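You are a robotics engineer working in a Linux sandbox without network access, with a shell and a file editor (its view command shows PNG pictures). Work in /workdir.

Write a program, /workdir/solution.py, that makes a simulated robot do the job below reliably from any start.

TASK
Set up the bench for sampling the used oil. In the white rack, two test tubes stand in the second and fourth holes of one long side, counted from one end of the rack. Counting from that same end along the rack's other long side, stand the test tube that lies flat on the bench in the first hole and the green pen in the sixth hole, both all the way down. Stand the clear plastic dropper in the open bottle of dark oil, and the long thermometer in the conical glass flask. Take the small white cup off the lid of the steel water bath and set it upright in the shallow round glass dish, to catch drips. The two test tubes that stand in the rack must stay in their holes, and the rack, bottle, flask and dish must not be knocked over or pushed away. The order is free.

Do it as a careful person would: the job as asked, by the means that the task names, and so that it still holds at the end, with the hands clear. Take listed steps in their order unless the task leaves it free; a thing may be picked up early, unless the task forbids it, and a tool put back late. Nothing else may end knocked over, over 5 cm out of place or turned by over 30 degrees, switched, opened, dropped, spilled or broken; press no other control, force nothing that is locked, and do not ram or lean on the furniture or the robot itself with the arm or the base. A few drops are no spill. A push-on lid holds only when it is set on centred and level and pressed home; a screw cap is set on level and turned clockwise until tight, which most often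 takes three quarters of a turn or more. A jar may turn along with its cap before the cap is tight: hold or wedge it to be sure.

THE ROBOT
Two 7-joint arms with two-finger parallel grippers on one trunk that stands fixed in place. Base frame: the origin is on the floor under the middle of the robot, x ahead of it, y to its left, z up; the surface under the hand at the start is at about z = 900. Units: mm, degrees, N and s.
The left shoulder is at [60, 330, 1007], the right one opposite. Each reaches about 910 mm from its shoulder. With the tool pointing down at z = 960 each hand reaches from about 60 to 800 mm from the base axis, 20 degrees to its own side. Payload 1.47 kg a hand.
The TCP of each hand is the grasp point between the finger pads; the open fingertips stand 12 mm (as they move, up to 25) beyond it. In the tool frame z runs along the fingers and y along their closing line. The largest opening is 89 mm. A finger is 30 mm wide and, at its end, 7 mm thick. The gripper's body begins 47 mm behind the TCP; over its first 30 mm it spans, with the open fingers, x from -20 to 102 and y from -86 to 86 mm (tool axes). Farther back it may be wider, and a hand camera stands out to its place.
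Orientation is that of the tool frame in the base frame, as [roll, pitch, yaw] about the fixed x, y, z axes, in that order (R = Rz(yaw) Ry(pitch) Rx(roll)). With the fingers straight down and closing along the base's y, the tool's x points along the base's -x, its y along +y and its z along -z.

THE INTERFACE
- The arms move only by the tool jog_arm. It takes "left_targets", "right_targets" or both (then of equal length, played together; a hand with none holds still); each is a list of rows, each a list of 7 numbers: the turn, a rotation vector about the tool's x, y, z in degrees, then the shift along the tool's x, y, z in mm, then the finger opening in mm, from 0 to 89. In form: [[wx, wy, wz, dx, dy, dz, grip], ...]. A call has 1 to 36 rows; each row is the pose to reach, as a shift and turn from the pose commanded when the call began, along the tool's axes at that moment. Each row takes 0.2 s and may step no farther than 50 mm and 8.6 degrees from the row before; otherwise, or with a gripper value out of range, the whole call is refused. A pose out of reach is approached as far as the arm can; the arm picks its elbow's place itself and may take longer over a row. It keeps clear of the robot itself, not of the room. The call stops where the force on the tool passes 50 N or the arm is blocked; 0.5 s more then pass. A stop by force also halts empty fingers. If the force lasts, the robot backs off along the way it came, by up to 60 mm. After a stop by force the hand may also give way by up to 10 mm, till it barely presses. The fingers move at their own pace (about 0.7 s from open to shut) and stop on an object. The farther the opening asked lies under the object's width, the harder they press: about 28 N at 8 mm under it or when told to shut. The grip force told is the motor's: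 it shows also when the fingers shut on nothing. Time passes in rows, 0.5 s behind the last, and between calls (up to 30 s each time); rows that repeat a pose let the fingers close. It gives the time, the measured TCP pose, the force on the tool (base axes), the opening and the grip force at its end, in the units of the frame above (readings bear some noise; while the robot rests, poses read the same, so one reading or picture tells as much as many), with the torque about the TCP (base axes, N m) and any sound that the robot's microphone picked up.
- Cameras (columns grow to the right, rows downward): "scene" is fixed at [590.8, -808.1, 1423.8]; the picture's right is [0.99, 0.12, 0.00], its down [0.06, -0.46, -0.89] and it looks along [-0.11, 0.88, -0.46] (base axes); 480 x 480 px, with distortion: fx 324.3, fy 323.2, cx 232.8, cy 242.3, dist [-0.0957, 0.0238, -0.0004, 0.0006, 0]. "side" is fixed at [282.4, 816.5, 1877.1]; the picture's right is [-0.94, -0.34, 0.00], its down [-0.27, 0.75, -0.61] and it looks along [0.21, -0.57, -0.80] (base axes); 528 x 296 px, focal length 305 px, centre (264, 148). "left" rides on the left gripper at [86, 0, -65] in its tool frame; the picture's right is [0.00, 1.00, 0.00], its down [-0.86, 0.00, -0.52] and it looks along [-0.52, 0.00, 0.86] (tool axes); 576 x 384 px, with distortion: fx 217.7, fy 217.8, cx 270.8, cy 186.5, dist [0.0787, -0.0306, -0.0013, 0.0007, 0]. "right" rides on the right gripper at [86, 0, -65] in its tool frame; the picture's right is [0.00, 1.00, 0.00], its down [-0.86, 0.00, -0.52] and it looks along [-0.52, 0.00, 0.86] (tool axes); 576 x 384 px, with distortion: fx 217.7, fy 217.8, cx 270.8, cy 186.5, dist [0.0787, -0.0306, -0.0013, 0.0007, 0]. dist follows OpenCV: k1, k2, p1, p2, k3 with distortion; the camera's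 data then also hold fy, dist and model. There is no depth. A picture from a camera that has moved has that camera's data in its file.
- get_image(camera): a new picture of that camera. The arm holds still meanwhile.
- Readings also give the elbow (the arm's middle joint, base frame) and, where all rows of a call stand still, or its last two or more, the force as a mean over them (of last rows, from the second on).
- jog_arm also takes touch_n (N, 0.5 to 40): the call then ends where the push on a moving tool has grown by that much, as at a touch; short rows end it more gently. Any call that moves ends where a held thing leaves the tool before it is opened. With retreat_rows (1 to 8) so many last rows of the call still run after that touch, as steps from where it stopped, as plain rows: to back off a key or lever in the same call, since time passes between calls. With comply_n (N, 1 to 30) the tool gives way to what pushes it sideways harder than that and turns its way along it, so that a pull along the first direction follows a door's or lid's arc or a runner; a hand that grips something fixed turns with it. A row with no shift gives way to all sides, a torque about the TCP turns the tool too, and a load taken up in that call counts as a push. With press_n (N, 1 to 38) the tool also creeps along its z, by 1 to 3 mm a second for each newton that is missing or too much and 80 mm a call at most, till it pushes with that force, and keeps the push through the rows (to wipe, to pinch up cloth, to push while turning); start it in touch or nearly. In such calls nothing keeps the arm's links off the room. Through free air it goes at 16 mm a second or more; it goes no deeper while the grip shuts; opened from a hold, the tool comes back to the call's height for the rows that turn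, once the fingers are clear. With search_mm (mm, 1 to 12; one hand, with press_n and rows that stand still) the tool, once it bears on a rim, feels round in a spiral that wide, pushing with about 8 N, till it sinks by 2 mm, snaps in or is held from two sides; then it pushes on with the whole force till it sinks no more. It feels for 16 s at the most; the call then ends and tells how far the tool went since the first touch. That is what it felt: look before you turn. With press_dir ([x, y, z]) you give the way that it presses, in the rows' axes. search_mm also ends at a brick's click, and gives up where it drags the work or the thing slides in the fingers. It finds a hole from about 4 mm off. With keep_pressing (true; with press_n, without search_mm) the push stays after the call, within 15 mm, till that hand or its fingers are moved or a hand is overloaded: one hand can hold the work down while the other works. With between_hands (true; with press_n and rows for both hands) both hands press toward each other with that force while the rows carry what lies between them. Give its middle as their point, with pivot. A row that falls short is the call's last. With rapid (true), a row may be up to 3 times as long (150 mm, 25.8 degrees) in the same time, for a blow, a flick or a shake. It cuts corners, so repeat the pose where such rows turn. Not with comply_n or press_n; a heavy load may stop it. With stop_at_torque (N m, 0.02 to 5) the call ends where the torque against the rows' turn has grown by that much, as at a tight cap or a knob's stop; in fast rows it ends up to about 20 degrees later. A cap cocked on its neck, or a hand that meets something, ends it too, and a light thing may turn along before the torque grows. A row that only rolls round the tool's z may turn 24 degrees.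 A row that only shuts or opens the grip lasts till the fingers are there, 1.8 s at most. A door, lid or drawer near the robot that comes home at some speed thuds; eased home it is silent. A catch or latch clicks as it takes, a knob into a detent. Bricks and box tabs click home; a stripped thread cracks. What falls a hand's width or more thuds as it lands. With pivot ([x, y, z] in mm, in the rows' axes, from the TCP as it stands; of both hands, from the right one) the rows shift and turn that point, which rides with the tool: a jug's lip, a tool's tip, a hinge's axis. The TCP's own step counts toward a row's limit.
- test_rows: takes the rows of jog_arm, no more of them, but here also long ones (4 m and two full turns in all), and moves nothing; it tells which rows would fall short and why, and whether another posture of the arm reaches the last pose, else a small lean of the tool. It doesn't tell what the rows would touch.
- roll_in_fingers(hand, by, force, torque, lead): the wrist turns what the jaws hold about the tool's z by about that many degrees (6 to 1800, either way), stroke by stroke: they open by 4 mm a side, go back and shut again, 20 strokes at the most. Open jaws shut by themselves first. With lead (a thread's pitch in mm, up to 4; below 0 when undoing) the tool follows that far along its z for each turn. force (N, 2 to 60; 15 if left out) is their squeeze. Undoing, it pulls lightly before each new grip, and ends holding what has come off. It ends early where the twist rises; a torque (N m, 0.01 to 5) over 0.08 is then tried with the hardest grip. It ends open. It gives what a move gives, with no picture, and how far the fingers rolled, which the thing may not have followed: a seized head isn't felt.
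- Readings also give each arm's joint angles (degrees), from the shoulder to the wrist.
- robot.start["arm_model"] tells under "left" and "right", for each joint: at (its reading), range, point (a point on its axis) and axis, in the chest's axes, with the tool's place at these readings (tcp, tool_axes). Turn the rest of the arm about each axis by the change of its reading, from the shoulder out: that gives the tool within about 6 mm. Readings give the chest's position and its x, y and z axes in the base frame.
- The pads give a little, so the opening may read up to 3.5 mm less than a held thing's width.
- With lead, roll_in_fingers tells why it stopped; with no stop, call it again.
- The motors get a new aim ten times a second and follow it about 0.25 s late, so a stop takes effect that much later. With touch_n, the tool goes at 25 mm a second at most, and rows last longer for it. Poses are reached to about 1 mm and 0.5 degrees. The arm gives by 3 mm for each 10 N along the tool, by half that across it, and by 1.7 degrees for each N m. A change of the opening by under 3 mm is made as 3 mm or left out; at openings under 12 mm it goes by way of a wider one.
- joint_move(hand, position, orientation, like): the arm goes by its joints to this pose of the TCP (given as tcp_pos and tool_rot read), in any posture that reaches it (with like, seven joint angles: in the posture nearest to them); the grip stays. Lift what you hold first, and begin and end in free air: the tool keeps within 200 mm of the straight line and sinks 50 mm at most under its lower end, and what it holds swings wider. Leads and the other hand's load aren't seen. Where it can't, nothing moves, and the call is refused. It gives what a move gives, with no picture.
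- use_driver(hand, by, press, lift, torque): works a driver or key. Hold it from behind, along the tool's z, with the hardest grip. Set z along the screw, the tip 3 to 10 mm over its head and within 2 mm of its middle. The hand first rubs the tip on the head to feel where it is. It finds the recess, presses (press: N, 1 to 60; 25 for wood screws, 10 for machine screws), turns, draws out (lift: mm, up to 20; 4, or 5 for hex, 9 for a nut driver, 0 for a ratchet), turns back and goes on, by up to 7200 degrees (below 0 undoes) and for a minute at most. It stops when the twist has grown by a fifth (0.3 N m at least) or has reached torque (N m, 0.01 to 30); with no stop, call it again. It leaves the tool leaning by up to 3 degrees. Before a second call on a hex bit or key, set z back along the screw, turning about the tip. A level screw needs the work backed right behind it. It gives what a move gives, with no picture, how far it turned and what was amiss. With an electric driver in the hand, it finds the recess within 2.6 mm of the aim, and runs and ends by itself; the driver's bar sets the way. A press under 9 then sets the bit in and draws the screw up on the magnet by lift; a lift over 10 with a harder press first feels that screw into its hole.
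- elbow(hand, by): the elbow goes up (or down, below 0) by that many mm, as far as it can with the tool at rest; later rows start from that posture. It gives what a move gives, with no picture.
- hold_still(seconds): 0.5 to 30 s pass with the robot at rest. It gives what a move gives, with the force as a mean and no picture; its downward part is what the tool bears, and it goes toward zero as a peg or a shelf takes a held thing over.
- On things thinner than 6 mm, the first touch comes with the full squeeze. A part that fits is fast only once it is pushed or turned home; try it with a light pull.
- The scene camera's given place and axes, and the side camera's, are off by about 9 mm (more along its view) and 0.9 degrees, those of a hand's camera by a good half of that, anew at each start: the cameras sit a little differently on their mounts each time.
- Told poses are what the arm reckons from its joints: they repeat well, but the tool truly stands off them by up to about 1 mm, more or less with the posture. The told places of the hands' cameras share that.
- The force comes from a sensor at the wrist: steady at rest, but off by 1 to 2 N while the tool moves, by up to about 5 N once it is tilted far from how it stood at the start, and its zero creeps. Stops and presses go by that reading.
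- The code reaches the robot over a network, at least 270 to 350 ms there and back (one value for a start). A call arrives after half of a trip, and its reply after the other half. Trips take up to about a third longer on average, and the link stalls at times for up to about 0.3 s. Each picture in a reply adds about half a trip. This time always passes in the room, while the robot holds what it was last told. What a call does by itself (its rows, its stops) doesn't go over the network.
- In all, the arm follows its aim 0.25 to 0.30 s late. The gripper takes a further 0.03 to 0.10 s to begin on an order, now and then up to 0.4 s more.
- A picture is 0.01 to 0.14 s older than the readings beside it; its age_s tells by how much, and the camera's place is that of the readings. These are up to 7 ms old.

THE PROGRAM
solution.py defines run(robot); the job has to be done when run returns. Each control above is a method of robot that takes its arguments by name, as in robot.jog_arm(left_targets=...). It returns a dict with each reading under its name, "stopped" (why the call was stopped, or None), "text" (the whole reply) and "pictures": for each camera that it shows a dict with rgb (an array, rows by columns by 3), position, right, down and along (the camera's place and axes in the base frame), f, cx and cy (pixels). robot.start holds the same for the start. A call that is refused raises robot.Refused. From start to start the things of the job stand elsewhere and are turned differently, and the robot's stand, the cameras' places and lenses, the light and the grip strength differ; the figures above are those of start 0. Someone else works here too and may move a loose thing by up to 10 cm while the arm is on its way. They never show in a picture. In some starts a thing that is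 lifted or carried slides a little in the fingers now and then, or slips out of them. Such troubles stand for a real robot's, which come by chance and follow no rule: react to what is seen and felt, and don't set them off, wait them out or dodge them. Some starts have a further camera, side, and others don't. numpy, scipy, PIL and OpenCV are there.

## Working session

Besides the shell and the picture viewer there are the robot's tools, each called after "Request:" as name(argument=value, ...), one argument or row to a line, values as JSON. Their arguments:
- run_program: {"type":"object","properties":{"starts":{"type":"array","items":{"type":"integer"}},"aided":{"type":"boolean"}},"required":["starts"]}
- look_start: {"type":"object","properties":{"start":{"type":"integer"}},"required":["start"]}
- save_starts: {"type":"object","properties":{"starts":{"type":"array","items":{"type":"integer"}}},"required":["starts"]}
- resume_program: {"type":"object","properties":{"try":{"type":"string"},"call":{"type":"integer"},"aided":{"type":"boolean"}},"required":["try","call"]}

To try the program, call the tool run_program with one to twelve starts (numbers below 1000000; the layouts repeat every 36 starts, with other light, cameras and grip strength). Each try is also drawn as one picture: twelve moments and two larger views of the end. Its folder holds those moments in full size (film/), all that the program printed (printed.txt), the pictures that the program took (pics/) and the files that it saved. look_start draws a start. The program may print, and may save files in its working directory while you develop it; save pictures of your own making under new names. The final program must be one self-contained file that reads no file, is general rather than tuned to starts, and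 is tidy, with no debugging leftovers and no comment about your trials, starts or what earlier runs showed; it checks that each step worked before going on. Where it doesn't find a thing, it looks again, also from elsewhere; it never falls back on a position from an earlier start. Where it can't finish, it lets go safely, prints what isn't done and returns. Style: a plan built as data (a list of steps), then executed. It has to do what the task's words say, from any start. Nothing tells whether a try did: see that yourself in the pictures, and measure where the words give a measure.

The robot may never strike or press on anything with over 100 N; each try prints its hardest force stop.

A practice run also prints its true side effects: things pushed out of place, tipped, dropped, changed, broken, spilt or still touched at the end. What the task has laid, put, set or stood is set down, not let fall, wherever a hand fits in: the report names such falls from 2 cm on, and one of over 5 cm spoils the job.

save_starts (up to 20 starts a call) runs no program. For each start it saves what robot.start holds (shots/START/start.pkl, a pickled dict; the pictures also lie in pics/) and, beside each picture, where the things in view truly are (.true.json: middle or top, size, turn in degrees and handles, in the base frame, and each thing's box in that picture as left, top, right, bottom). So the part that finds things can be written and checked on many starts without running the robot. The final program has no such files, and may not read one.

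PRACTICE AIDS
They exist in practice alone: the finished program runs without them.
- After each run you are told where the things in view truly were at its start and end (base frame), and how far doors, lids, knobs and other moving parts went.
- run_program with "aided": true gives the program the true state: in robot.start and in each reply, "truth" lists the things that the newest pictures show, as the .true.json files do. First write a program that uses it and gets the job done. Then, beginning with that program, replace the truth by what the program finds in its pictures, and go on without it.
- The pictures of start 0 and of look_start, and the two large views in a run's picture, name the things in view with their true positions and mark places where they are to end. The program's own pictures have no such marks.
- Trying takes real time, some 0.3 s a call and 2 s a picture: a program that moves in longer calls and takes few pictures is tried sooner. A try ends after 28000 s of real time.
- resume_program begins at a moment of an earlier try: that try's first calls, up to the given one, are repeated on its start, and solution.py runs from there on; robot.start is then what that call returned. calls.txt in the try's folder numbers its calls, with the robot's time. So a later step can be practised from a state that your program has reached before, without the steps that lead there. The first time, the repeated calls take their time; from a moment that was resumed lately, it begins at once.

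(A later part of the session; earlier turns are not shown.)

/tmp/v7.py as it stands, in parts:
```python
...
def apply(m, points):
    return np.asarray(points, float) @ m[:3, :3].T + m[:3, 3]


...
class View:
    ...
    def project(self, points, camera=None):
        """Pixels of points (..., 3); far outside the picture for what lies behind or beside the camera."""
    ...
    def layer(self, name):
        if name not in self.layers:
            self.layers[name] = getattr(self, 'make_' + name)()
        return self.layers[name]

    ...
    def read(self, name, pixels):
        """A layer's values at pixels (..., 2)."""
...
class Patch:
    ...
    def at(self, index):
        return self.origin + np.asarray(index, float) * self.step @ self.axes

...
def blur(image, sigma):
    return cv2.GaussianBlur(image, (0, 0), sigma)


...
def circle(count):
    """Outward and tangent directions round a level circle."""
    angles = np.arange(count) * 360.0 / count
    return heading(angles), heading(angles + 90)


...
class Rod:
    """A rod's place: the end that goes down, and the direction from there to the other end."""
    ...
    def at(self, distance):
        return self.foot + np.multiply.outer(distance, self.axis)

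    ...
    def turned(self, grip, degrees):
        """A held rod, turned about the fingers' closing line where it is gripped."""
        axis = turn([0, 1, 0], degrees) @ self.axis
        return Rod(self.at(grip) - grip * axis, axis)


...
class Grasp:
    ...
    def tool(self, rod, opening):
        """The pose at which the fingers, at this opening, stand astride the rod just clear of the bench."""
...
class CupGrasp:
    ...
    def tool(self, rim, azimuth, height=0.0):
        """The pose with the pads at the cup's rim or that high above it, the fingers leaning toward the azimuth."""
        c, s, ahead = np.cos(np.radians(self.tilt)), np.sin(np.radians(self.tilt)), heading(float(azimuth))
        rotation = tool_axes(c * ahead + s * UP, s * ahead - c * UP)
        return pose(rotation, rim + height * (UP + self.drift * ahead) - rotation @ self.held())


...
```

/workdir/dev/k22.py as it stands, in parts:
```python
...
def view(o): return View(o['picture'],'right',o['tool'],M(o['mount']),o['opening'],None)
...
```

```bash
cd /workdir; cat parts/p7_arms*; cat dev/k22.py dev/k21.py; cat dev/dr2.sh dev/dr.sh; cat dev/build.py; cat dev/ed.py
```

```text
# ---------------------------------------------------------------- the robot

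LONGEST_HOP = np.array([24, 22, 24, 22, 24, 22, 40])


class Trouble(Exception):
    """Something did not go as planned."""


class Setback(Trouble):
    """A move could not be made, or did not do what it should."""


class Dropped(Trouble):
    """What the hand held has left it."""


class Missing(Trouble):
    """A thing is nowhere to be seen."""


class Arms:
    """The robot's calls, in terms of poses and postures."""

    def __init__(self, robot):
        self.robot, self.readings = robot, robot.start
        self.opening = {hand: 89.0 for hand in HANDS}
        self.load = {hand: None for hand in HANDS}
        self.rng = np.random.default_rng(0)
        pictures = robot.start['pictures']
        self.mounts = {hand: Mount(np.linalg.inv(self.tool(hand)) @ picture_pose(pictures[hand])) for hand in HANDS}
        self.start_views = [self.view(camera, picture) for camera, picture in pictures.items()]

    def tool(self, hand):
        rotation = Rotation.from_euler('xyz', self.readings[hand + '_tool_rot'], degrees=True)
        return pose(rotation.as_matrix(), self.readings[hand + '_tcp_pos'])

    def joints(self, hand):
        return np.array(self.readings[hand + '_joint angles'], float)

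    def width(self, hand):
        return self.readings[hand + '_gripper_width']

    def spheres(self, hand, joints=None):
        """The whole arm, as it stands or in another posture."""
        links, tools = arm_spheres(hand, (self.joints(hand) if joints is None else joints)[None])
        parts = [hand_spheres(self.opening[hand])] + ([] if self.load[hand] is None else [self.load[hand]])
        return np.concatenate([links[0], placed(tools, np.concatenate(parts))[0]])

    def view(self, camera, picture):
        if camera not in HANDS:
            return View(picture)
        return View(picture, camera, self.tool(camera), self.mounts[camera], self.width(camera), self.load[camera])

    def look(self, camera):
        return self.view(camera, self.robot.get_image(camera=camera)['pictures'][camera])

    def call(self, control, **arguments):
        """Gives why the call was stopped, or None."""
        self.readings = getattr(self.robot, control)(**arguments)
        return self.readings['stopped']

    def jog(self, hand, tools, openings=None, **options):
        """Plays the poses as rows; gives why it was stopped, or None."""
        openings = [self.opening[hand]] * len(tools) if openings is None else openings
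        for first in range(0, len(tools), 36):
            inverse = np.linalg.inv(self.tool(hand))
            rows = [[*Rotation.from_matrix(step[:3, :3]).as_rotvec(degrees=True), *step[:3, 3], opening]
                    for step, opening in zip(inverse @ np.array(tools[first:first + 36]), openings[first:])]
            stopped = self.call('jog_arm', **{hand + '_targets': np.array(rows, float).tolist()}, **options)
            self.opening[hand] = rows[-1][6]
            if stopped:
                return stopped
        return None

    def glide(self, hand, corners, mm=25.0, opening=None):
        """Straight ways through free air."""
        if opening is not None:
            self.opening[hand] = opening
        self.expect_no_stop(hand, self.jog(hand, along([self.tool(hand), *corners], mm)[1:]))
        if pose_gap(self.tool(hand), corners[-1])[0] > 6:
            raise Setback('the arm fell short')

    def feel(self, hand, goal, force=3.0):
        """Goes slowly toward the goal until something is touched; tells whether it was."""
        stopped = self.jog(hand, between(self.tool(hand), goal, 3.0), touch_n=force)
        if stopped and 'as much as was asked' not in stopped:
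            self.expect_no_stop(hand, stopped)
        return bool(stopped)

    def grip(self, hand, opening):
        self.jog(hand, [self.tool(hand)], [opening])
        return self.width(hand)

    def expect_no_stop(self, hand, stopped):
        if stopped:
            raise (Setback if 'force' in stopped or self.load[hand] is None else Dropped)(stopped)

    def travel(self, hand, space, goal, wary_of):
        """Goes to a posture by the joints, round all that is known to be in the way; tells whether it got there."""
        for _ in range(3):
            now = self.joints(hand)
            if sweep(goal - now) < 8:
                return True
            route = space.route(now, goal, self.rng, wary_of) or space.route(now, goal, self.rng)
            if route is None:
                break
            if all(self.hop(hand, q) for a, b in zip([now] + route, route) for q in hops(a, b)):
                return True
        return False

    def hop(self, hand, goal):
        """One short move by the joints; tells whether the arm came to about that posture."""
        tool = link_frames(hand, goal)[7]
        with warnings.catch_warnings():
            warnings.simplefilter('ignore')
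            angles = Rotation.from_matrix(tool[:3, :3]).as_euler('xyz', degrees=True)
        try:
            self.expect_no_stop(hand, self.call('joint_move', hand=hand, position=tool[:3, 3].tolist(),
                                                orientation=angles.tolist(), like=goal.tolist()))
        except self.robot.Refused:
            now = self.joints(hand)
            return np.abs(goal - now).max() > 12 and self.hop(hand, (now + goal) / 2) and self.hop(hand, goal)
        elbows = link_frames(hand, np.array([self.joints(hand), goal]))[:, 3, :3, 3]
        return np.linalg.norm(elbows[0] - elbows[1]) < 30 and np.abs(self.joints(hand) - goal)[3:].max() < 25


def hops(a, b):
    """Postures from a (left out) to b, so near each other that joint_move keeps to them."""
    return np.linspace(a, b, 2 + int((np.abs(b - a) / LONGEST_HOP).max()))[1:]
from lg import *
H=pickle.load(open('/tmp/held.pkl','rb'))
class M:
    def __init__(s,m): s.m=m
    def matrix(s): return s.m
def view(o): return View(o['picture'],'right',o['tool'],M(o['mount']),o['opening'],None)
if __name__=='__main__':
  ims=[];seen={}
  for o in H: seen.setdefault(o['run'],[]).append(o)
  runs=[r for r in seen if r[:3] in sys.argv[1].split(',')]
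  for r in runs:
    for o in seen[r][-2:]:
      v=view(o);rod=Rod(*o['rod']).moved(o['tool']);k=3
      im=big(v,k)
      for t in (0,9,279.5):
        p=(v.project(rod.at(np.array([t])))[0]+.5)*k
        cv2.line(im,(int(p[0])-40,int(p[1])),(int(p[0])-28,int(p[1])),(0,255,0),2)
      x=int(v.project(apply(o['tool'],[[0,0,20]]))[0,0]*k)
      im=im[270*k:,x-42:x+42].copy();cv2.putText(im,r[1:3]+' '+r[9:],(2,12),0,.45,(0,255,255));cv2.putText(im,'%d %d %d'%o['g'],(2,26),0,.42,(0,255,255));ims.append(im)
  cv2.imwrite('a.png',grid(ims,20))
# all pictures of a held thermometer -> held.pkl: (run, tag, picture, rod as planned)
from lg import *
from PIL import Image
import re
def load(f):
    c=json.load(open(f));c['rgb']=np.array(Image.open(f.replace('.json','.png')).convert('RGB'));return c
out=[]
for d in sorted(glob.glob('/workdir/runs/0*_start*')):
    r=int(os.path.basename(d)[:3]);nm=os.path.basename(d)
    if r<11: continue
    if os.path.exists(d+'/views.pkl'):
        try: L=pickle.load(open(d+'/views.pkl','rb'));M=pickle.load(open(d+'/mounts.pkl','rb'))
        except Exception as e: print('no',nm,e);continue
        for i,l in enumerate(L):
            h=l.get('hold')
            if h and h['name']=='thermometer' and l['hand']:
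                m=Mount(np.linalg.inv(l['tool'])@picture_pose(l['picture']));m.change=M[l['hand']]
                out.append(dict(run=nm,i=i,picture=l['picture'],tool=l['tool'],mount=m.matrix(),rod=(h['rod'].foot,h['rod'].axis),g=(h['grasp'].grip,h['grasp'].pitch,h['grasp'].camera_at_foot),opening=l['opening']))
        continue
    if not os.path.exists(d+'/calls.txt'): continue
    L=[l.split() for l in open(d+'/calls.txt') if l[0].isdigit()]
    if len(L)<200: continue
    s=''.join({'jog_arm':'j','joint_move':'m','get_image':'I'}.get(x[3],'?') for x in L)
    fs=[f for f in sorted(glob.glob(d+'/pics/*.json')) if not os.path.basename(f).startswith('000') and 'true' not in f]
    if len(fs)!=s.count('I'): continue
    cup=False;mine=[]
    for m in re.finditer('IjIjjjj',s):
        k=s[:m.start()+2].count('I');c=json.load(open(fs[k]))
        if c['position'][2]>1200: cup=True;mine=[];continue
        if not cup: continue
        T=picture_pose(c)@np.linalg.inv(MOUNT);p=np.degrees(np.arccos(-T[2,2]))
        rest=re.match(r'[mI]*Ij',s[m.end():])
        if not rest: continue
        n=rest[0].count('I');A=picture_pose(json.load(open(fs[k+n])))@np.linalg.inv(MOUNT)
        cf=A[2,0]<0;p=min((0,6,12,24,10),key=lambda x:abs(x-p));p=-10 if p==10 else p
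        best=None
        for grip in RODS['thermometer'].grips:
            g=Grasp(grip,p,cf);rod=g.held('thermometer',lying('thermometer',np.array([500,0,0]),0));e=abs(apply(A,rod.foot)[2]-CARRY_Z)
            if best is None or e<best[0]: best=e,g,rod
        if best[0]>4: print('unsure',nm,p,best[:2]);continue
        for j in range(1,n+1):
            c=load(fs[k+j]);mine.append(dict(run=nm,i=k+j,picture=c,tool=picture_pose(c)@np.linalg.inv(MOUNT),mount=MOUNT,rod=(best[2].foot,best[2].axis),g=(best[1].grip,p,bool(cf)),opening=11.))
    out+=mine
pickle.dump(out,open('/tmp/held.pkl','wb'));print(len(out),len({o['run'] for o in out}))
export OMP_NUM_THREADS=1; (timeout 570 python dry2.py "$1" > o1.txt 2>&1 &  timeout 570 python dry2.py "$2" > o2.txt 2>&1; wait); cat o1.txt o2.txt
export OMP_NUM_THREADS=1; (timeout 570 python dry.py "$1" > o1.txt 2>&1 &  timeout 570 python dry.py "$2" > o2.txt 2>&1; wait); cat o1.txt o2.txt | sed 's/ in calls 0//; s/test tube/tube/g; s/thermometer/ther/g; s/dropper/drop/g; s/grasp //g' | tr '\n' '|' | sed 's/==/\n/g'
"""concatenate the parts into a tidy single file"""
import glob,re,ast,sys
out=[]
for f in sorted(glob.glob('/workdir/parts/p*.py')):
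    t=''.join(l for l in open(f) if not re.match(r'\s*note\(',l) and '# DEV' not in l)
    out.append(t.strip('\n'))
src='\n\n\n'.join(out)+'\n'
tree=ast.parse(src)
open(sys.argv[1] if len(sys.argv)>1 else '/workdir/solution.py','w').write(src)
defs=[n.name for n in ast.walk(tree) if isinstance(n,(ast.FunctionDef,ast.ClassDef))]
defs+=[t.id for n in tree.body if isinstance(n,ast.Assign) for t0 in n.targets for t in ast.walk(t0) if isinstance(t,ast.Name)]
for d in defs:
    if len(re.findall(r'\b'+re.escape(d)+r'\b',src))<2 and not d.startswith(('make_','__')) and d!='run': print('unused',d)
L=src.split('\n');print(len(L),'lines; long:',sum(len(l)>120 for l in L),'max',max(map(len,L)))
def sub(p,*pairs):
    p='/workdir/parts/'+p.removesuffix('.py')+'.py' if not p.startswith('/') else p
    s=open(p).read()
    for a,b in pairs:
        assert s.count(a)>=1,(p,a)
        s=s.replace(a,b)
    open(p,'w').write(s)
```

```bash
cd /workdir; ls runs | tail -14; cat runs/039_start574/calls.txt | tail -42 | cut -c1-170; ls runs/039_start574/pics | tail -12; cat dev/dry*.py | head -220
```

```text
038_start501
038_start563
039_start567
039_start568
039_start569
039_start570
039_start571
039_start573
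039_start574
039_start575
039_start576
039_start577
039_start578
039_start579
267 537.1 s joint_move
268 539.4 s joint_move
269 541.7 s joint_move
270 543.5 s joint_move
271 545.8 s joint_move
272 546.1 s get_image
273 549.5 s jog_arm
274 549.9 s get_image
275 551.4 s jog_arm
276 553.1 s jog_arm
277 555.1 s jog_arm
278 557.5 s jog_arm
279 561.1 s joint_move
280 562.6 s joint_move
281 564.0 s joint_move
282 565.5 s joint_move
283 565.9 s get_image
284 568.4 s joint_move
285 570.0 s joint_move
286 571.6 s joint_move
287 573.3 s joint_move
288 574.9 s joint_move
289 576.5 s joint_move
290 578.1 s joint_move
291 578.5 s get_image
292 580.3 s jog_arm
293 588.3 s jog_arm
294 593.7 s jog_arm
295 595.4 s jog_arm
296 598.5 s jog_arm
297 601.4 s joint_move
298 603.7 s joint_move
299 605.2 s joint_move
300 606.8 s joint_move
301 608.4 s joint_move
302 609.9 s joint_move
303 610.3 s get_image
304 612.9 s joint_move
305 614.6 s joint_move
306 616.9 s joint_move
307 618.5 s joint_move
308 621.0 s joint_move
297_left.json
297_left.png
314_right.json
314_right.png
316_right.json
316_right.png
325_right.json
325_right.png
334_right.json
334_right.png
347_right.json
347_right.png
# kinematic stand-in for the robot, with the truth for eyes, to check the planning
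import re
from aid import *
import aid
class Dry:
    class Refused(Exception): pass
    def __init__(s,n):
        s.start=pickle.load(open(f'/workdir/shots/{n}/start.pkl','rb'));s.start['truth']=LAY[n];s.q={h:np.array(s.start[h+'_joint angles']) for h in HANDS};s.w={h:89 for h in HANDS};s.t=0;s.last={}
    def rd(s,st=None):
        r={'time':round(s.t),'stopped':st}
        for h in HANDS:
            T=link_frames(h,s.q[h])[7]
            with warnings.catch_warnings():
                warnings.simplefilter('ignore');e=Rotation.from_matrix(T[:3,:3]).as_euler('xyz',degrees=True)
            r.update({h+'_tcp_pos':T[:3,3],h+'_tool_rot':e,h+'_joint angles':s.q[h],h+'_gripper_width':s.w[h],h+'_wrist_force':[0,0,0]})
        return r
    def hold_still(s,seconds): return s.rd()
    def get_image(s,camera): return {'pictures':{camera:s.start['pictures'][camera]}}
    def joint_move(s,hand,position,orientation,like): s.t+=1.3+np.abs(s.q[hand]-like).max()/45;s.q[hand]=np.array(like);return s.rd()
    def jog_arm(s,touch_n=None,**k):
        (key,rows),=k.items();h=key.split('_')[0];T=link_frames(h,s.q[h])[7];rows=np.array(rows)
        if touch_n and len(rows)>2: rows=rows[:-(1 if not(W[0].hold and W[0].hold.rod and len(rows)>20) else 7)]
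        tr,ok=follow(h,[s.q[h]],[T@pose(Rotation.from_rotvec(r[:3],degrees=True).as_matrix(),r[3:6]) for r in rows]);s.q[h]=tr[0,-1];s.t+=.8+.2*len(rows)
        if not ok[0]: lib.note('follow not ok',str(s.q[h].round()))
        g=rows[-1,6];s.w[h]=29 if g==24 else g if g>12 else 13;return s.rd()
K={}
def search(s,name,views,centre=None,size=None):
    p=s.bench.places.get(name,K[name])
    if name=='cup' and centre is not None and np.linalg.norm((centre-p)[:2])>np.max(size)/2+5: return centre,0.,1.
    sees=max(float(v.worth(middle_of(name,p),3.6)*(v.sees(middle_of(name,p)))) for v in views)
    return p,.8*(sees>.3),1.
Worker.search=search
Worker.sight=lambda s,n,v,z:(s.bench.places[n],.8)
Worker.seen_lying=lambda s,v,n:s.bench.places[n]
Worker.sight_rack=lambda s,v,f:True
lib.search_ring=lambda *a:(None,.8);lib.standing_likeness=lambda *a:.8
lib.fit_mount_to_fingers=lambda v:None;lib.refit_mounts=lambda m:{}
lib.search_rack=lambda *a:(K['rack'].frame,.8);lib.find_standing_tubes=lambda *a:(K['rack'],.8)
lib.find_bench=lambda *a:K['room']
def quick(s):
    s.bench.unseen=[];s.bench.places.update({k:v for k,v in K.items() if k not in('room','cup')})
if __name__=='__main__':
  os.makedirs(f'/tmp/dry{os.getpid()}',exist_ok=True);os.chdir(f'/tmp/dry{os.getpid()}')
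  if 'q' in os.environ.get('M',''): Worker.get_bearings=quick
  if 'c' in os.environ.get('M',''): lib.PLAN[:]=[p for p in lib.PLAN if p.thing=='cup']
  for n in eval(sys.argv[1]):
    if n==11: continue
    K.clear();K.update(true_places(LAY[n]),room=room_of(n))
    aid.start_no=lambda:n;print('==',n,flush=True);run(Dry(n))
    print(' '.join('['+' '.join(x.split()[3:])+']' for x in NOTES if re.search(os.environ.get('G','grasp|shift|cup (l|r|N)|follow'),x)),NOTES[-1].split()[1:3],flush=True)
# thermometer only: how long it is carried, and how long of that with the fingers pointing down
from dry import *
import dry
E=[0,0,0]
def expo(s,h,q0,t0):
    w=W[0]
    if w.hold and w.hold.hand==h:
        T=link_frames(h,np.linspace(q0,s.q[h],5))[:,7];dt=s.t-t0-.8
        E[0]+=dt;f=unit(UP-w.hold.rod.axis*w.hold.rod.axis[2]);E[1]+=dt*np.maximum(-(T[:,2,:3]@f),0).mean();E[2]+=1
_jm,_jg=Dry.joint_move,Dry.jog_arm
def jm(s,hand,**k):
    q0,t0=s.q[hand].copy(),s.t;r=_jm(s,hand,**k);expo(s,hand,q0,t0);return r
def jg(s,**k):
    h=[x for x in k if x.endswith('targets')][0].split('_')[0];q0,t0=s.q[h].copy(),s.t;r=_jg(s,**k);expo(s,h,q0,t0);return r
Dry.joint_move,Dry.jog_arm=jm,jg
LOOKS=[]
_la=Worker.look_at
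def la(s,name,target,*a,**k):
    v=_la(s,name,target,*a,**k)
    if s.hold:
        d=target-v.eye;LOOKS.append('d%.0f lean%.0f fing%.0f px%s see%d'%(np.linalg.norm(d),np.degrees(np.arccos(-unit(d)[2])),np.degrees(np.arcsin(-v.tool[2,2])),v.project(target[None])[0].round().astype(int).tolist(),v.sees(target+20*circle(8)[0]).sum()))
    return v
Worker.look_at=la
def q(s):
    quick(s);b=s.bench
    for st in lib.PLAN0[:4]:
        b.places.pop(st.thing,None);b.stood[st.thing]=st.into
    for h in HANDS: s.park(h)
lib.PLAN0=list(lib.PLAN);lib.PLAN[:]=lib.PLAN[4:]
Worker.get_bearings=q
_go=Worker.go
def go(s,hand,ways,**k):
    w=_go(s,hand,ways,**k)
    if s.hold and isinstance(w[2],tuple):
        sp=s.space(hand);LOOKS[:]=['lean %d off %d room %.0f margin %.0f'%(w[2][1],wrap(w[2][0]-bearing(s.bench.places['flask']-SHOULDER[hand])),sp.link_gap(s.arms.joints(hand))[0],joint_margin(s.arms.joints(hand)))]
    return w
Worker.go=go
_let=Worker.let_go
def let(s,*a):
    h=s.hold.hand;sp=s.space(h);LOOKS.append('end room %.0f margin %.0f'%(sp.link_gap(s.arms.joints(h))[0],joint_margin(s.arms.joints(h))));return _let(s,*a)
Worker.let_go=let
Worker.is_in_place=lambda *a:True
os.makedirs(f'/tmp/dry{os.getpid()}',exist_ok=True);os.chdir(f'/tmp/dry{os.getpid()}')
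import io,contextlib
tot=[]
for n in eval(sys.argv[1]):
    if n==11: continue
    K.clear();K.update(true_places(LAY[n]),room=room_of(n));E[:]=0,0,0;LOOKS.clear()
    aid.start_no=lambda:n;t0=time.time();o=io.StringIO()
    with contextlib.redirect_stdout(o): run(Dry(n))
    print(n,'carry %.0f down %.1f calls %d'%tuple(E),LOOKS,[' '.join(x.split()[3:]).replace('thermometer ','') for x in NOTES if re.search('grasp|shift|SETB|follow',x)],'%.0fs'%(time.time()-t0),flush=True);tot.append(list(E))
print('mean',np.mean(tot,0))
```

```bash
cd /workdir/dev; ls -la /tmp/held.pkl; cat > k25.py <<'E'
from k22 import *
def fit(v,rod,grip,mode,top,at=7.0,R=6.0,sg=1.5):
    turns=np.arange(-8,top+.1,.25)
    b=np.array([rod.turned(grip,t).at(at) for t in turns])[:,None]+np.outer(np.arange(-6,6.1,1.),[0,1,0])
    px=v.project(apply(v.tool,b));c=blur(v.layer('colour'),sg)
    v.layers['red']={'mean':c@np.float32([1,-.5,-.5]),'rg':c[...,0]-c[...,1]}[mode]
    s=v.read('red',px)-v.read('red',px+R*circle(8)[0][:,None,None,:2]).max(0)
    i,j=np.unravel_index(s.argmax(),s.shape);return turns[i],s[i,j],j-6,px[i,j]
for mode,top in (('mean',22),('mean',45),('rg',22),('rg',45)):
   A=[]
   for o in H:
      if o['g'][2]: continue
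      r=o['run'];v=view(o);rod=Rod(*o['rod']);t,s,y,px=fit(v,rod,o['g'][0],mode,top);row=v.project(apply(v.tool,[rod.at(7.)]))[0,1]
      A.append((t,s,row,v.tool[2,2],r,o['g']))
   far=sorted([a for a in A if abs(a[0])>4],key=lambda a:-a[1]);near=sorted([a for a in A if abs(a[0])<=4 and a[2]<368],key=lambda a:a[1])
   print(mode,top,len(A),'far',len(far),[('%.1f %.2f'%a[:2],a[4][1:3]+a[4][9:],a[5][:2]) for a in far[:16]]);print('near',len(near),np.percentile([a[1] for a in near],[0,2,5,10,25,50,90]).round(3))
E
python k25.py
```

```text
-rw-r--r-- 1 agent agent 264402659 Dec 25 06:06 /tmp/held.pkl
mean 22 395 far 144 [('11.2 0.22', '39574', (195, 0)), ('11.2 0.17', '39574', (195, 0)), ('6.8 0.04', '19463', (255, 0)), ('6.8 0.04', '19463', (255, 0)), ('9.0 0.03', '30542', (195, 0)), ('8.5 0.03', '16450', (195, 12)), ('11.0 0.03', '15433', (195, 0)), ('11.0 0.03', '18462', (195, 0)), ('9.2 0.02', '30542', (195, 0)), ('11.5 0.02', '33556', (195, 0)), ('12.0 0.02', '37564', (195, 0)), ('11.8 0.02', '23498', (195, 0)), ('9.8 0.02', '37525', (220, 0)), ('15.8 0.02', '13411', (175, 0)), ('10.8 0.02', '18462', (195, 0)), ('5.8 0.02', '30546', (195, 0))]
near 215 [0.07 0.11 0.12 0.14 0.16 0.2  0.25]
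mean 45 395 far 147 [('11.2 0.22', '39574', (195, 0)), ('11.2 0.17', '39574', (195, 0)), ('45.0 0.05', '16450', (195, 12)), ('6.8 0.04', '19463', (255, 0)), ('6.8 0.04', '19463', (255, 0)), ('9.0 0.03', '30542', (195, 0)), ('11.0 0.03', '15433', (195, 0)), ('24.5 0.03', '27519', (175, 0)), ('11.0 0.03', '18462', (195, 0)), ('9.2 0.02', '30542', (195, 0)), ('11.5 0.02', '33556', (195, 0)), ('12.0 0.02', '37564', (195, 0)), ('11.8 0.02', '23498', (195, 0)), ('9.8 0.02', '37525', (220, 0)), ('15.8 0.02', '13411', (175, 0)), ('10.8 0.02', '18462', (195, 0))]
near 215 [0.07 0.11 0.12 0.14 0.16 0.2  0.25]
rg 22 395 far 142 [('11.2 0.22', '39574', (195, 0)), ('11.2 0.17', '39574', (195, 0)), ('6.5 0.04', '19463', (255, 0)), ('6.5 0.04', '19463', (255, 0)), ('19.0 0.04', '27520', (195, 0)), ('9.0 0.03', '30542', (195, 0)), ('11.0 0.03', '18462', (195, 0)), ('10.8 0.03', '15433', (195, 0)), ('9.2 0.03', '30542', (195, 0)), ('6.8 0.03', '19463', (255, 0)), ('15.8 0.03', '13411', (175, 0)), ('11.5 0.03', '16438', (195, 0)), ('17.0 0.02', '15433', (195, 0)), ('11.8 0.02', '23498', (195, 0)), ('11.5 0.02', '21476', (195, 0)), ('7.2 0.02', '30546', (195, 0))]
near 216 [0.03 0.11 0.12 0.14 0.17 0.2  0.24]
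rg 45 395 far 146 [('11.2 0.22', '39574', (195, 0)), ('11.2 0.17', '39574', (195, 0)), ('6.5 0.04', '19463', (255, 0)), ('6.5 0.04', '19463', (255, 0)), ('19.0 0.04', '27520', (195, 0)), ('9.0 0.03', '30542', (195, 0)), ('11.0 0.03', '18462', (195, 0)), ('24.5 0.03', '27519', (175, 0)), ('10.8 0.03', '15433', (195, 0)), ('9.2 0.03', '30542', (195, 0)), ('6.8 0.03', '19463', (255, 0)), ('23.2 0.03', '25608', (220, 0)), ('15.8 0.03', '13411', (175, 0)), ('11.5 0.03', '16438', (195, 0)), ('17.0 0.02', '15433', (195, 0)), ('11.8 0.02', '23498', (195, 0))]
near 216 [0.03 0.11 0.12 0.14 0.17 0.2  0.24]
```

```bash
cd /workdir/dev; cat > k26.py <<'E'
from k22 import *
from collections import Counter
src=open('k25.py').read().split('for mode')[0];exec(src)
print(Counter(o['g'] for o in H))
for o in H:
    if o['g'][0]==255 or o['g'][1]==24 or o['run'] in ('012_start392','023_start572','016_start450'):
        v=view(o);rod=Rod(*o['rod'])
        print(o['run'],o['g'],[('%.1f %.2f'%fit(v,rod,o['g'][0],m,t)[:2]) for m,t in (('mean',22),('mean',45),('rg',45))], 'far-only',[('%.1f %.2f'%((lambda r:(r[0]+26,r[1]))(fit(v,rod.turned(o['g'][0],26),o['g'][0],m,19)))) for m in ('mean','rg')])
E
python k26.py
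```

```text
Counter({(195, 12, False): 142, (195, 0, False): 124, (195, 24, False): 42, (255, 0, False): 18, (175, 0, False): 17, (220, 12, False): 16, (220, 0, False): 10, (255, 24, False): 7, (195, 6, False): 7, (220, 6, False): 6, (255, 12, False): 4, (220, 0, True): 3, (255, 6, False): 2})
011_start300 (255, 0, False) ['7.2 0.01', '7.2 0.01', '7.2 0.01'] far-only ['34.8 0.01', '34.8 0.00']
011_start300 (255, 0, False) ['19.2 0.01', '37.8 0.01', '19.0 0.01'] far-only ['37.8 0.01', '19.0 0.01']
011_start300 (255, 0, False) ['6.5 0.01', '6.5 0.01', '6.5 0.01'] far-only ['23.2 0.00', '23.0 0.00']
011_start302 (195, 24, False) ['0.2 0.15', '0.2 0.15', '0.5 0.16'] far-only ['18.5 0.00', '24.5 0.01']
011_start302 (195, 24, False) ['0.5 0.16', '0.5 0.16', '0.5 0.16'] far-only ['21.0 0.02', '24.2 0.01']
011_start302 (195, 24, False) ['0.0 0.14', '0.0 0.14', '0.2 0.15'] far-only ['22.2 0.01', '20.2 0.01']
012_start386 (195, 24, False) ['0.2 0.15', '0.2 0.15', '0.2 0.16'] far-only ['27.2 0.01', '26.8 0.01']
012_start386 (195, 24, False) ['0.2 0.15', '0.2 0.15', '0.2 0.16'] far-only ['26.8 0.01', '26.5 0.01']
012_start386 (195, 24, False) ['0.2 0.15', '0.2 0.15', '0.2 0.16'] far-only ['27.5 0.01', '25.0 0.01']
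012_start392 (255, 24, False) ['-0.2 0.10', '-0.2 0.10', '-0.2 0.11'] far-only ['30.0 0.02', '18.2 0.01']
012_start392 (255, 24, False) ['-0.2 0.12', '-0.2 0.12', '-0.2 0.14'] far-only ['27.2 0.02', '27.5 0.01']
012_start392 (255, 24, False) ['-0.2 0.14', '-0.2 0.14', '-0.2 0.16'] far-only ['29.0 0.03', '27.8 0.00']
016_start450 (195, 12, False) ['8.5 0.03', '45.0 0.05', '4.0 0.03'] far-only ['45.0 0.05', '45.0 0.03']
016_start450 (195, 12, False) ['6.5 0.02', '6.5 0.02', '6.5 0.01'] far-only ['21.2 0.01', '24.0 0.01']
016_start450 (195, 12, False) ['7.0 0.01', '7.0 0.01', '6.2 0.02'] far-only ['30.2 0.01', '30.2 0.01']
016_start454 (195, 24, False) ['0.2 0.14', '0.2 0.14', '0.2 0.15'] far-only ['20.0 -0.00', '27.5 0.00']
016_start454 (195, 24, False) ['0.2 0.13', '0.2 0.13', '0.2 0.13'] far-only ['35.8 0.00', '35.2 0.00']
016_start454 (195, 24, False) ['0.2 0.12', '0.2 0.12', '0.2 0.12'] far-only ['18.0 -0.00', '21.0 0.00']
017_start441 (195, 24, False) ['0.8 0.13', '0.8 0.13', '0.8 0.13'] far-only ['36.2 0.00', '27.5 0.00']
017_start441 (195, 24, False) ['0.8 0.15', '0.8 0.15', '0.8 0.16'] far-only ['27.0 0.01', '37.2 0.00']
017_start441 (195, 24, False) ['0.8 0.11', '0.8 0.11', '0.8 0.12'] far-only ['26.8 0.00', '35.8 0.00']
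017_start451 (195, 24, False) ['0.0 0.15', '0.0 0.15', '0.2 0.15'] far-only ['34.8 0.01', '19.0 0.01']
017_start451 (195, 24, False) ['0.0 0.21', '0.0 0.21', '0.0 0.22'] far-only ['30.5 0.00', '28.5 0.01']
017_start451 (195, 24, False) ['0.0 0.23', '0.0 0.23', '0.0 0.24'] far-only ['29.5 0.01', '27.0 0.01']
018_start464 (195, 24, False) ['0.2 0.08', '0.2 0.08', '0.2 0.08'] far-only ['24.8 0.01', '25.0 0.01']
018_start464 (195, 24, False) ['0.2 0.14', '0.2 0.14', '0.2 0.15'] far-only ['19.5 0.01', '28.2 0.00']
018_start464 (195, 24, False) ['0.2 0.13', '0.2 0.13', '0.2 0.14'] far-only ['30.8 0.01', '30.5 0.00']
019_start432 (255, 0, False) ['19.8 0.01', '19.8 0.01', '19.5 0.01'] far-only ['19.8 0.01', '19.5 0.01']
019_start432 (255, 0, False) ['19.5 0.01', '45.0 0.02', '8.5 0.01'] far-only ['45.0 0.02', '44.8 0.01']
019_start432 (255, 0, False) ['15.2 0.01', '15.2 0.01', '43.0 0.01'] far-only ['38.0 0.00', '43.0 0.01']
019_start450 (255, 0, False) ['7.0 0.01', '7.0 0.01', '6.8 0.01'] far-only ['27.2 0.00', '27.5 0.01']
019_start450 (255, 0, False) ['14.5 0.00', '14.5 0.00', '37.8 0.00'] far-only ['27.2 0.00', '37.8 0.00']
019_start450 (255, 0, False) ['18.0 0.01', '44.8 0.01', '44.2 0.01'] far-only ['44.8 0.01', '44.2 0.01']
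019_start463 (255, 0, False) ['7.0 0.02', '7.0 0.02', '6.8 0.03'] far-only ['22.2 0.01', '41.2 0.01']
019_start463 (255, 0, False) ['6.8 0.04', '6.8 0.04', '6.5 0.04'] far-only ['20.0 0.01', '41.5 0.00']
019_start463 (255, 0, False) ['6.8 0.04', '6.8 0.04', '6.5 0.04'] far-only ['45.0 0.01', '45.0 0.01']
019_start467 (255, 0, False) ['8.8 0.01', '8.8 0.01', '8.5 0.01'] far-only ['34.0 0.01', '43.5 0.01']
019_start467 (255, 0, False) ['8.8 0.01', '8.8 0.01', '8.8 0.02'] far-only ['20.5 0.00', '40.0 0.01']
019_start467 (255, 0, False) ['8.5 0.01', '8.5 0.01', '8.5 0.01'] far-only ['33.8 0.01', '41.2 0.01']
019_start467 (255, 0, False) ['8.8 0.01', '8.8 0.01', '8.8 0.01'] far-only ['44.0 0.01', '41.0 0.01']
021_start482 (195, 24, False) ['-0.5 0.19', '-0.5 0.19', '-0.5 0.19'] far-only ['34.2 0.00', '21.5 0.00']
021_start482 (195, 24, False) ['-0.8 0.19', '-0.8 0.19', '-0.8 0.19'] far-only ['19.5 0.00', '33.2 0.00']
021_start482 (195, 24, False) ['-0.5 0.18', '-0.5 0.18', '-0.5 0.18'] far-only ['20.8 0.01', '20.8 0.01']
022_start490 (195, 24, False) ['-0.2 0.13', '-0.2 0.13', '-0.2 0.14'] far-only ['35.0 0.01', '35.0 0.00']
022_start490 (195, 24, False) ['-0.2 0.16', '-0.2 0.16', '-0.2 0.17'] far-only ['29.8 0.00', '26.5 0.01']
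023_start499 (195, 24, False) ['1.8 0.15', '1.8 0.15', '1.8 0.16'] far-only ['34.5 -0.00', '29.0 0.00']
023_start499 (195, 24, False) ['1.8 0.17', '1.8 0.17', '1.8 0.17'] far-only ['18.0 0.00', '25.5 0.00']
023_start572 (255, 24, False) ['2.5 0.13', '2.5 0.13', '2.8 0.15'] far-only ['31.0 0.04', '30.0 0.01']
023_start572 (255, 24, False) ['3.0 0.09', '3.0 0.09', '3.0 0.11'] far-only ['32.2 0.03', '31.2 0.01']
026_start608 (195, 24, False) ['0.2 0.12', '0.2 0.12', '0.2 0.14'] far-only ['31.5 0.00', '19.0 0.01']
026_start608 (195, 24, False) ['0.0 0.12', '0.0 0.12', '0.0 0.13'] far-only ['29.0 0.00', '24.2 0.01']
026_start608 (195, 24, False) ['0.5 0.15', '0.5 0.15', '0.5 0.17'] far-only ['27.2 0.01', '27.5 0.01']
027_start518 (195, 24, False) ['-1.2 0.19', '-1.2 0.19', '-1.2 0.19'] far-only ['33.2 0.01', '21.5 0.02']
027_start518 (195, 24, False) ['-1.2 0.17', '-1.2 0.17', '-1.2 0.18'] far-only ['26.2 0.00', '18.0 0.00']
027_start522 (195, 24, False) ['0.5 0.15', '0.5 0.15', '0.5 0.15'] far-only ['31.8 0.01', '30.8 0.01']
027_start522 (195, 24, False) ['0.5 0.17', '0.5 0.17', '0.5 0.17'] far-only ['20.2 0.00', '29.5 0.01']
027_start526 (195, 24, False) ['0.2 0.15', '0.2 0.15', '0.5 0.15'] far-only ['23.2 0.00', '24.0 0.01']
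027_start526 (195, 24, False) ['0.2 0.17', '0.2 0.17', '0.5 0.18'] far-only ['27.2 0.00', '24.5 0.01']
029_start530 (195, 24, False) ['1.8 0.14', '1.8 0.14', '1.8 0.15'] far-only ['31.2 0.02', '30.5 0.01']
029_start530 (195, 24, False) ['1.8 0.11', '1.8 0.11', '1.8 0.12'] far-only ['31.2 0.01', '27.2 0.01']
029_start535 (195, 24, False) ['2.0 0.07', '2.0 0.07', '2.0 0.07'] far-only ['22.8 0.01', '22.0 0.01']
029_start535 (195, 24, False) ['2.2 0.16', '2.2 0.16', '2.2 0.17'] far-only ['18.0 0.00', '27.2 0.01']
030_start554 (195, 24, False) ['2.8 0.16', '2.8 0.16', '2.8 0.16'] far-only ['37.5 0.01', '30.0 0.01']
030_start554 (195, 24, False) ['2.8 0.12', '2.8 0.12', '2.8 0.12'] far-only ['32.0 0.01', '32.0 0.01']
033_start562 (195, 24, False) ['1.0 0.18', '1.0 0.18', '1.0 0.18'] far-only ['27.2 0.01', '27.2 0.01']
033_start562 (195, 24, False) ['0.8 0.18', '0.8 0.18', '0.8 0.18'] far-only ['30.0 0.01', '28.5 0.01']
033_start566 (255, 24, False) ['2.0 0.16', '2.0 0.16', '2.0 0.17'] far-only ['44.0 -0.00', '26.8 0.00']
033_start566 (255, 24, False) ['2.0 0.17', '2.0 0.17', '2.0 0.18'] far-only ['21.2 0.01', '23.0 0.01']
037_start608 (255, 12, False) ['0.0 0.15', '0.0 0.15', '0.0 0.15'] far-only ['40.8 0.04', '40.5 0.01']
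037_start608 (255, 12, False) ['0.2 0.21', '0.2 0.21', '0.0 0.21'] far-only ['42.0 0.03', '32.2 0.01']
037_start608 (255, 12, False) ['0.0 0.17', '0.0 0.17', '0.0 0.17'] far-only ['42.0 0.02', '29.8 0.01']
037_start608 (255, 12, False) ['0.0 0.19', '0.0 0.19', '0.0 0.20'] far-only ['41.8 0.02', '19.8 0.00']
038_start563 (255, 6, False) ['2.5 0.00', '2.5 0.00', '4.2 0.00'] far-only ['28.2 0.00', '34.5 -0.00']
038_start563 (255, 6, False) ['5.5 0.01', '39.8 0.01', '5.2 0.01'] far-only ['39.8 0.01', '40.0 0.00']
039_start571 (255, 0, False) ['7.0 0.01', '7.0 0.01', '24.8 0.00'] far-only ['20.2 0.00', '24.8 0.00']
039_start571 (255, 0, False) ['6.8 0.01', '6.8 0.01', '6.8 0.01'] far-only ['22.0 0.00', '21.2 0.01']
```

```bash
cd /workdir; cat dev/nt.sh; ls runs/*/notes* 2>/dev/null | wc -l; for f in runs/0[1-3]*/; do if [ -f $f/notes.txt ]; then echo -n "$(basename $f | sed 's/_start/./'): "; grep -a 'in place thermometer' $f/notes.txt | awk '{printf "%s ", $NF}'; echo -n "| "; fi; done; echo; cat dev/stub.txt; cat dev/stub_ther.txt
```

```text
# notes of a run, compact
cut -d' ' -f2,4- /workdir/runs/$(printf %03d ${1%.*})_start${1#*.}/notes.txt | grep -E "${2:-.}" | sed 's/test tube/tube/; s/thermometer/ther/; s/dropper/drop/; s/left to go/LEFT/' | tr '\n' '|'; echo
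78
011.300: 0.55 | 011.301: 0.48 | 011.302: 0.51 | 011.305: 0.57 | 012.362: 0.47 | 012.381: 0.60 | 012.385: 0.18 0.29 | 012.386: 0.75 | 012.387: 0.52 | 012.392: 0.41 | 013.401: 0.56 | 013.404: 0.60 | 013.411: 0.59 | 013.412: 0.39 | 013.423: 0.61 | 013.428: 0.48 | 016.432: 0.53 | 016.435: 0.69 | 016.436: 0.67 | 016.438: 0.49 | 016.439: 0.76 | 016.450: | 016.454: 0.59 | 016.455: 0.58 | 017.441: 0.70 | 017.442: | 017.451: 0.57 | 017.452: 0.80 | 017.456: 0.68 | 017.460: 0.40 | 018.450: | 018.461: 0.78 | 018.462: 0.81 | 018.463: 0.52 | 018.464: 0.77 | 018.465: 0.77 | 018.466: 0.76 | 018.467: 0.63 | 019.432: 0.73 | 019.450: 0.85 | 019.463: 0.79 | 019.467: 0.79 | 020.458: | 020.468: | 020.469: | 020.470: | 020.500: | 020.536: | 021.471: 0.78 | 021.472: | 021.473: 0.69 | 021.474: 0.61 | 021.475: 0.66 | 021.476: 0.81 | 021.477: 0.79 | 021.478: 0.67 | 021.480: 0.83 | 021.481: 0.74 | 021.482: 0.78 | 021.483: 0.60 | 024.498: 0.70 | 026.608: 0.79 | 031.468: | 031.469: | 031.470: | 031.471: | 031.472: | 031.473: | 037.450: 0.81 | 037.472: 0.53 | 037.501: 0.67 | 037.520: 0.75 | 037.525: 0.52 | 037.563: 0.70 | 037.564: 0.83 | 037.608: 0.79 | 038.501: 0.33 | 038.563: 0.76 | 
import sys
sys.path.insert(0,'/workdir/dev')
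from aid import run
import sys
sys.path.insert(0,'/workdir/dev')
import aid,lib
from aid import run
lib.PLAN[:]=lib.PLAN[4:]
```

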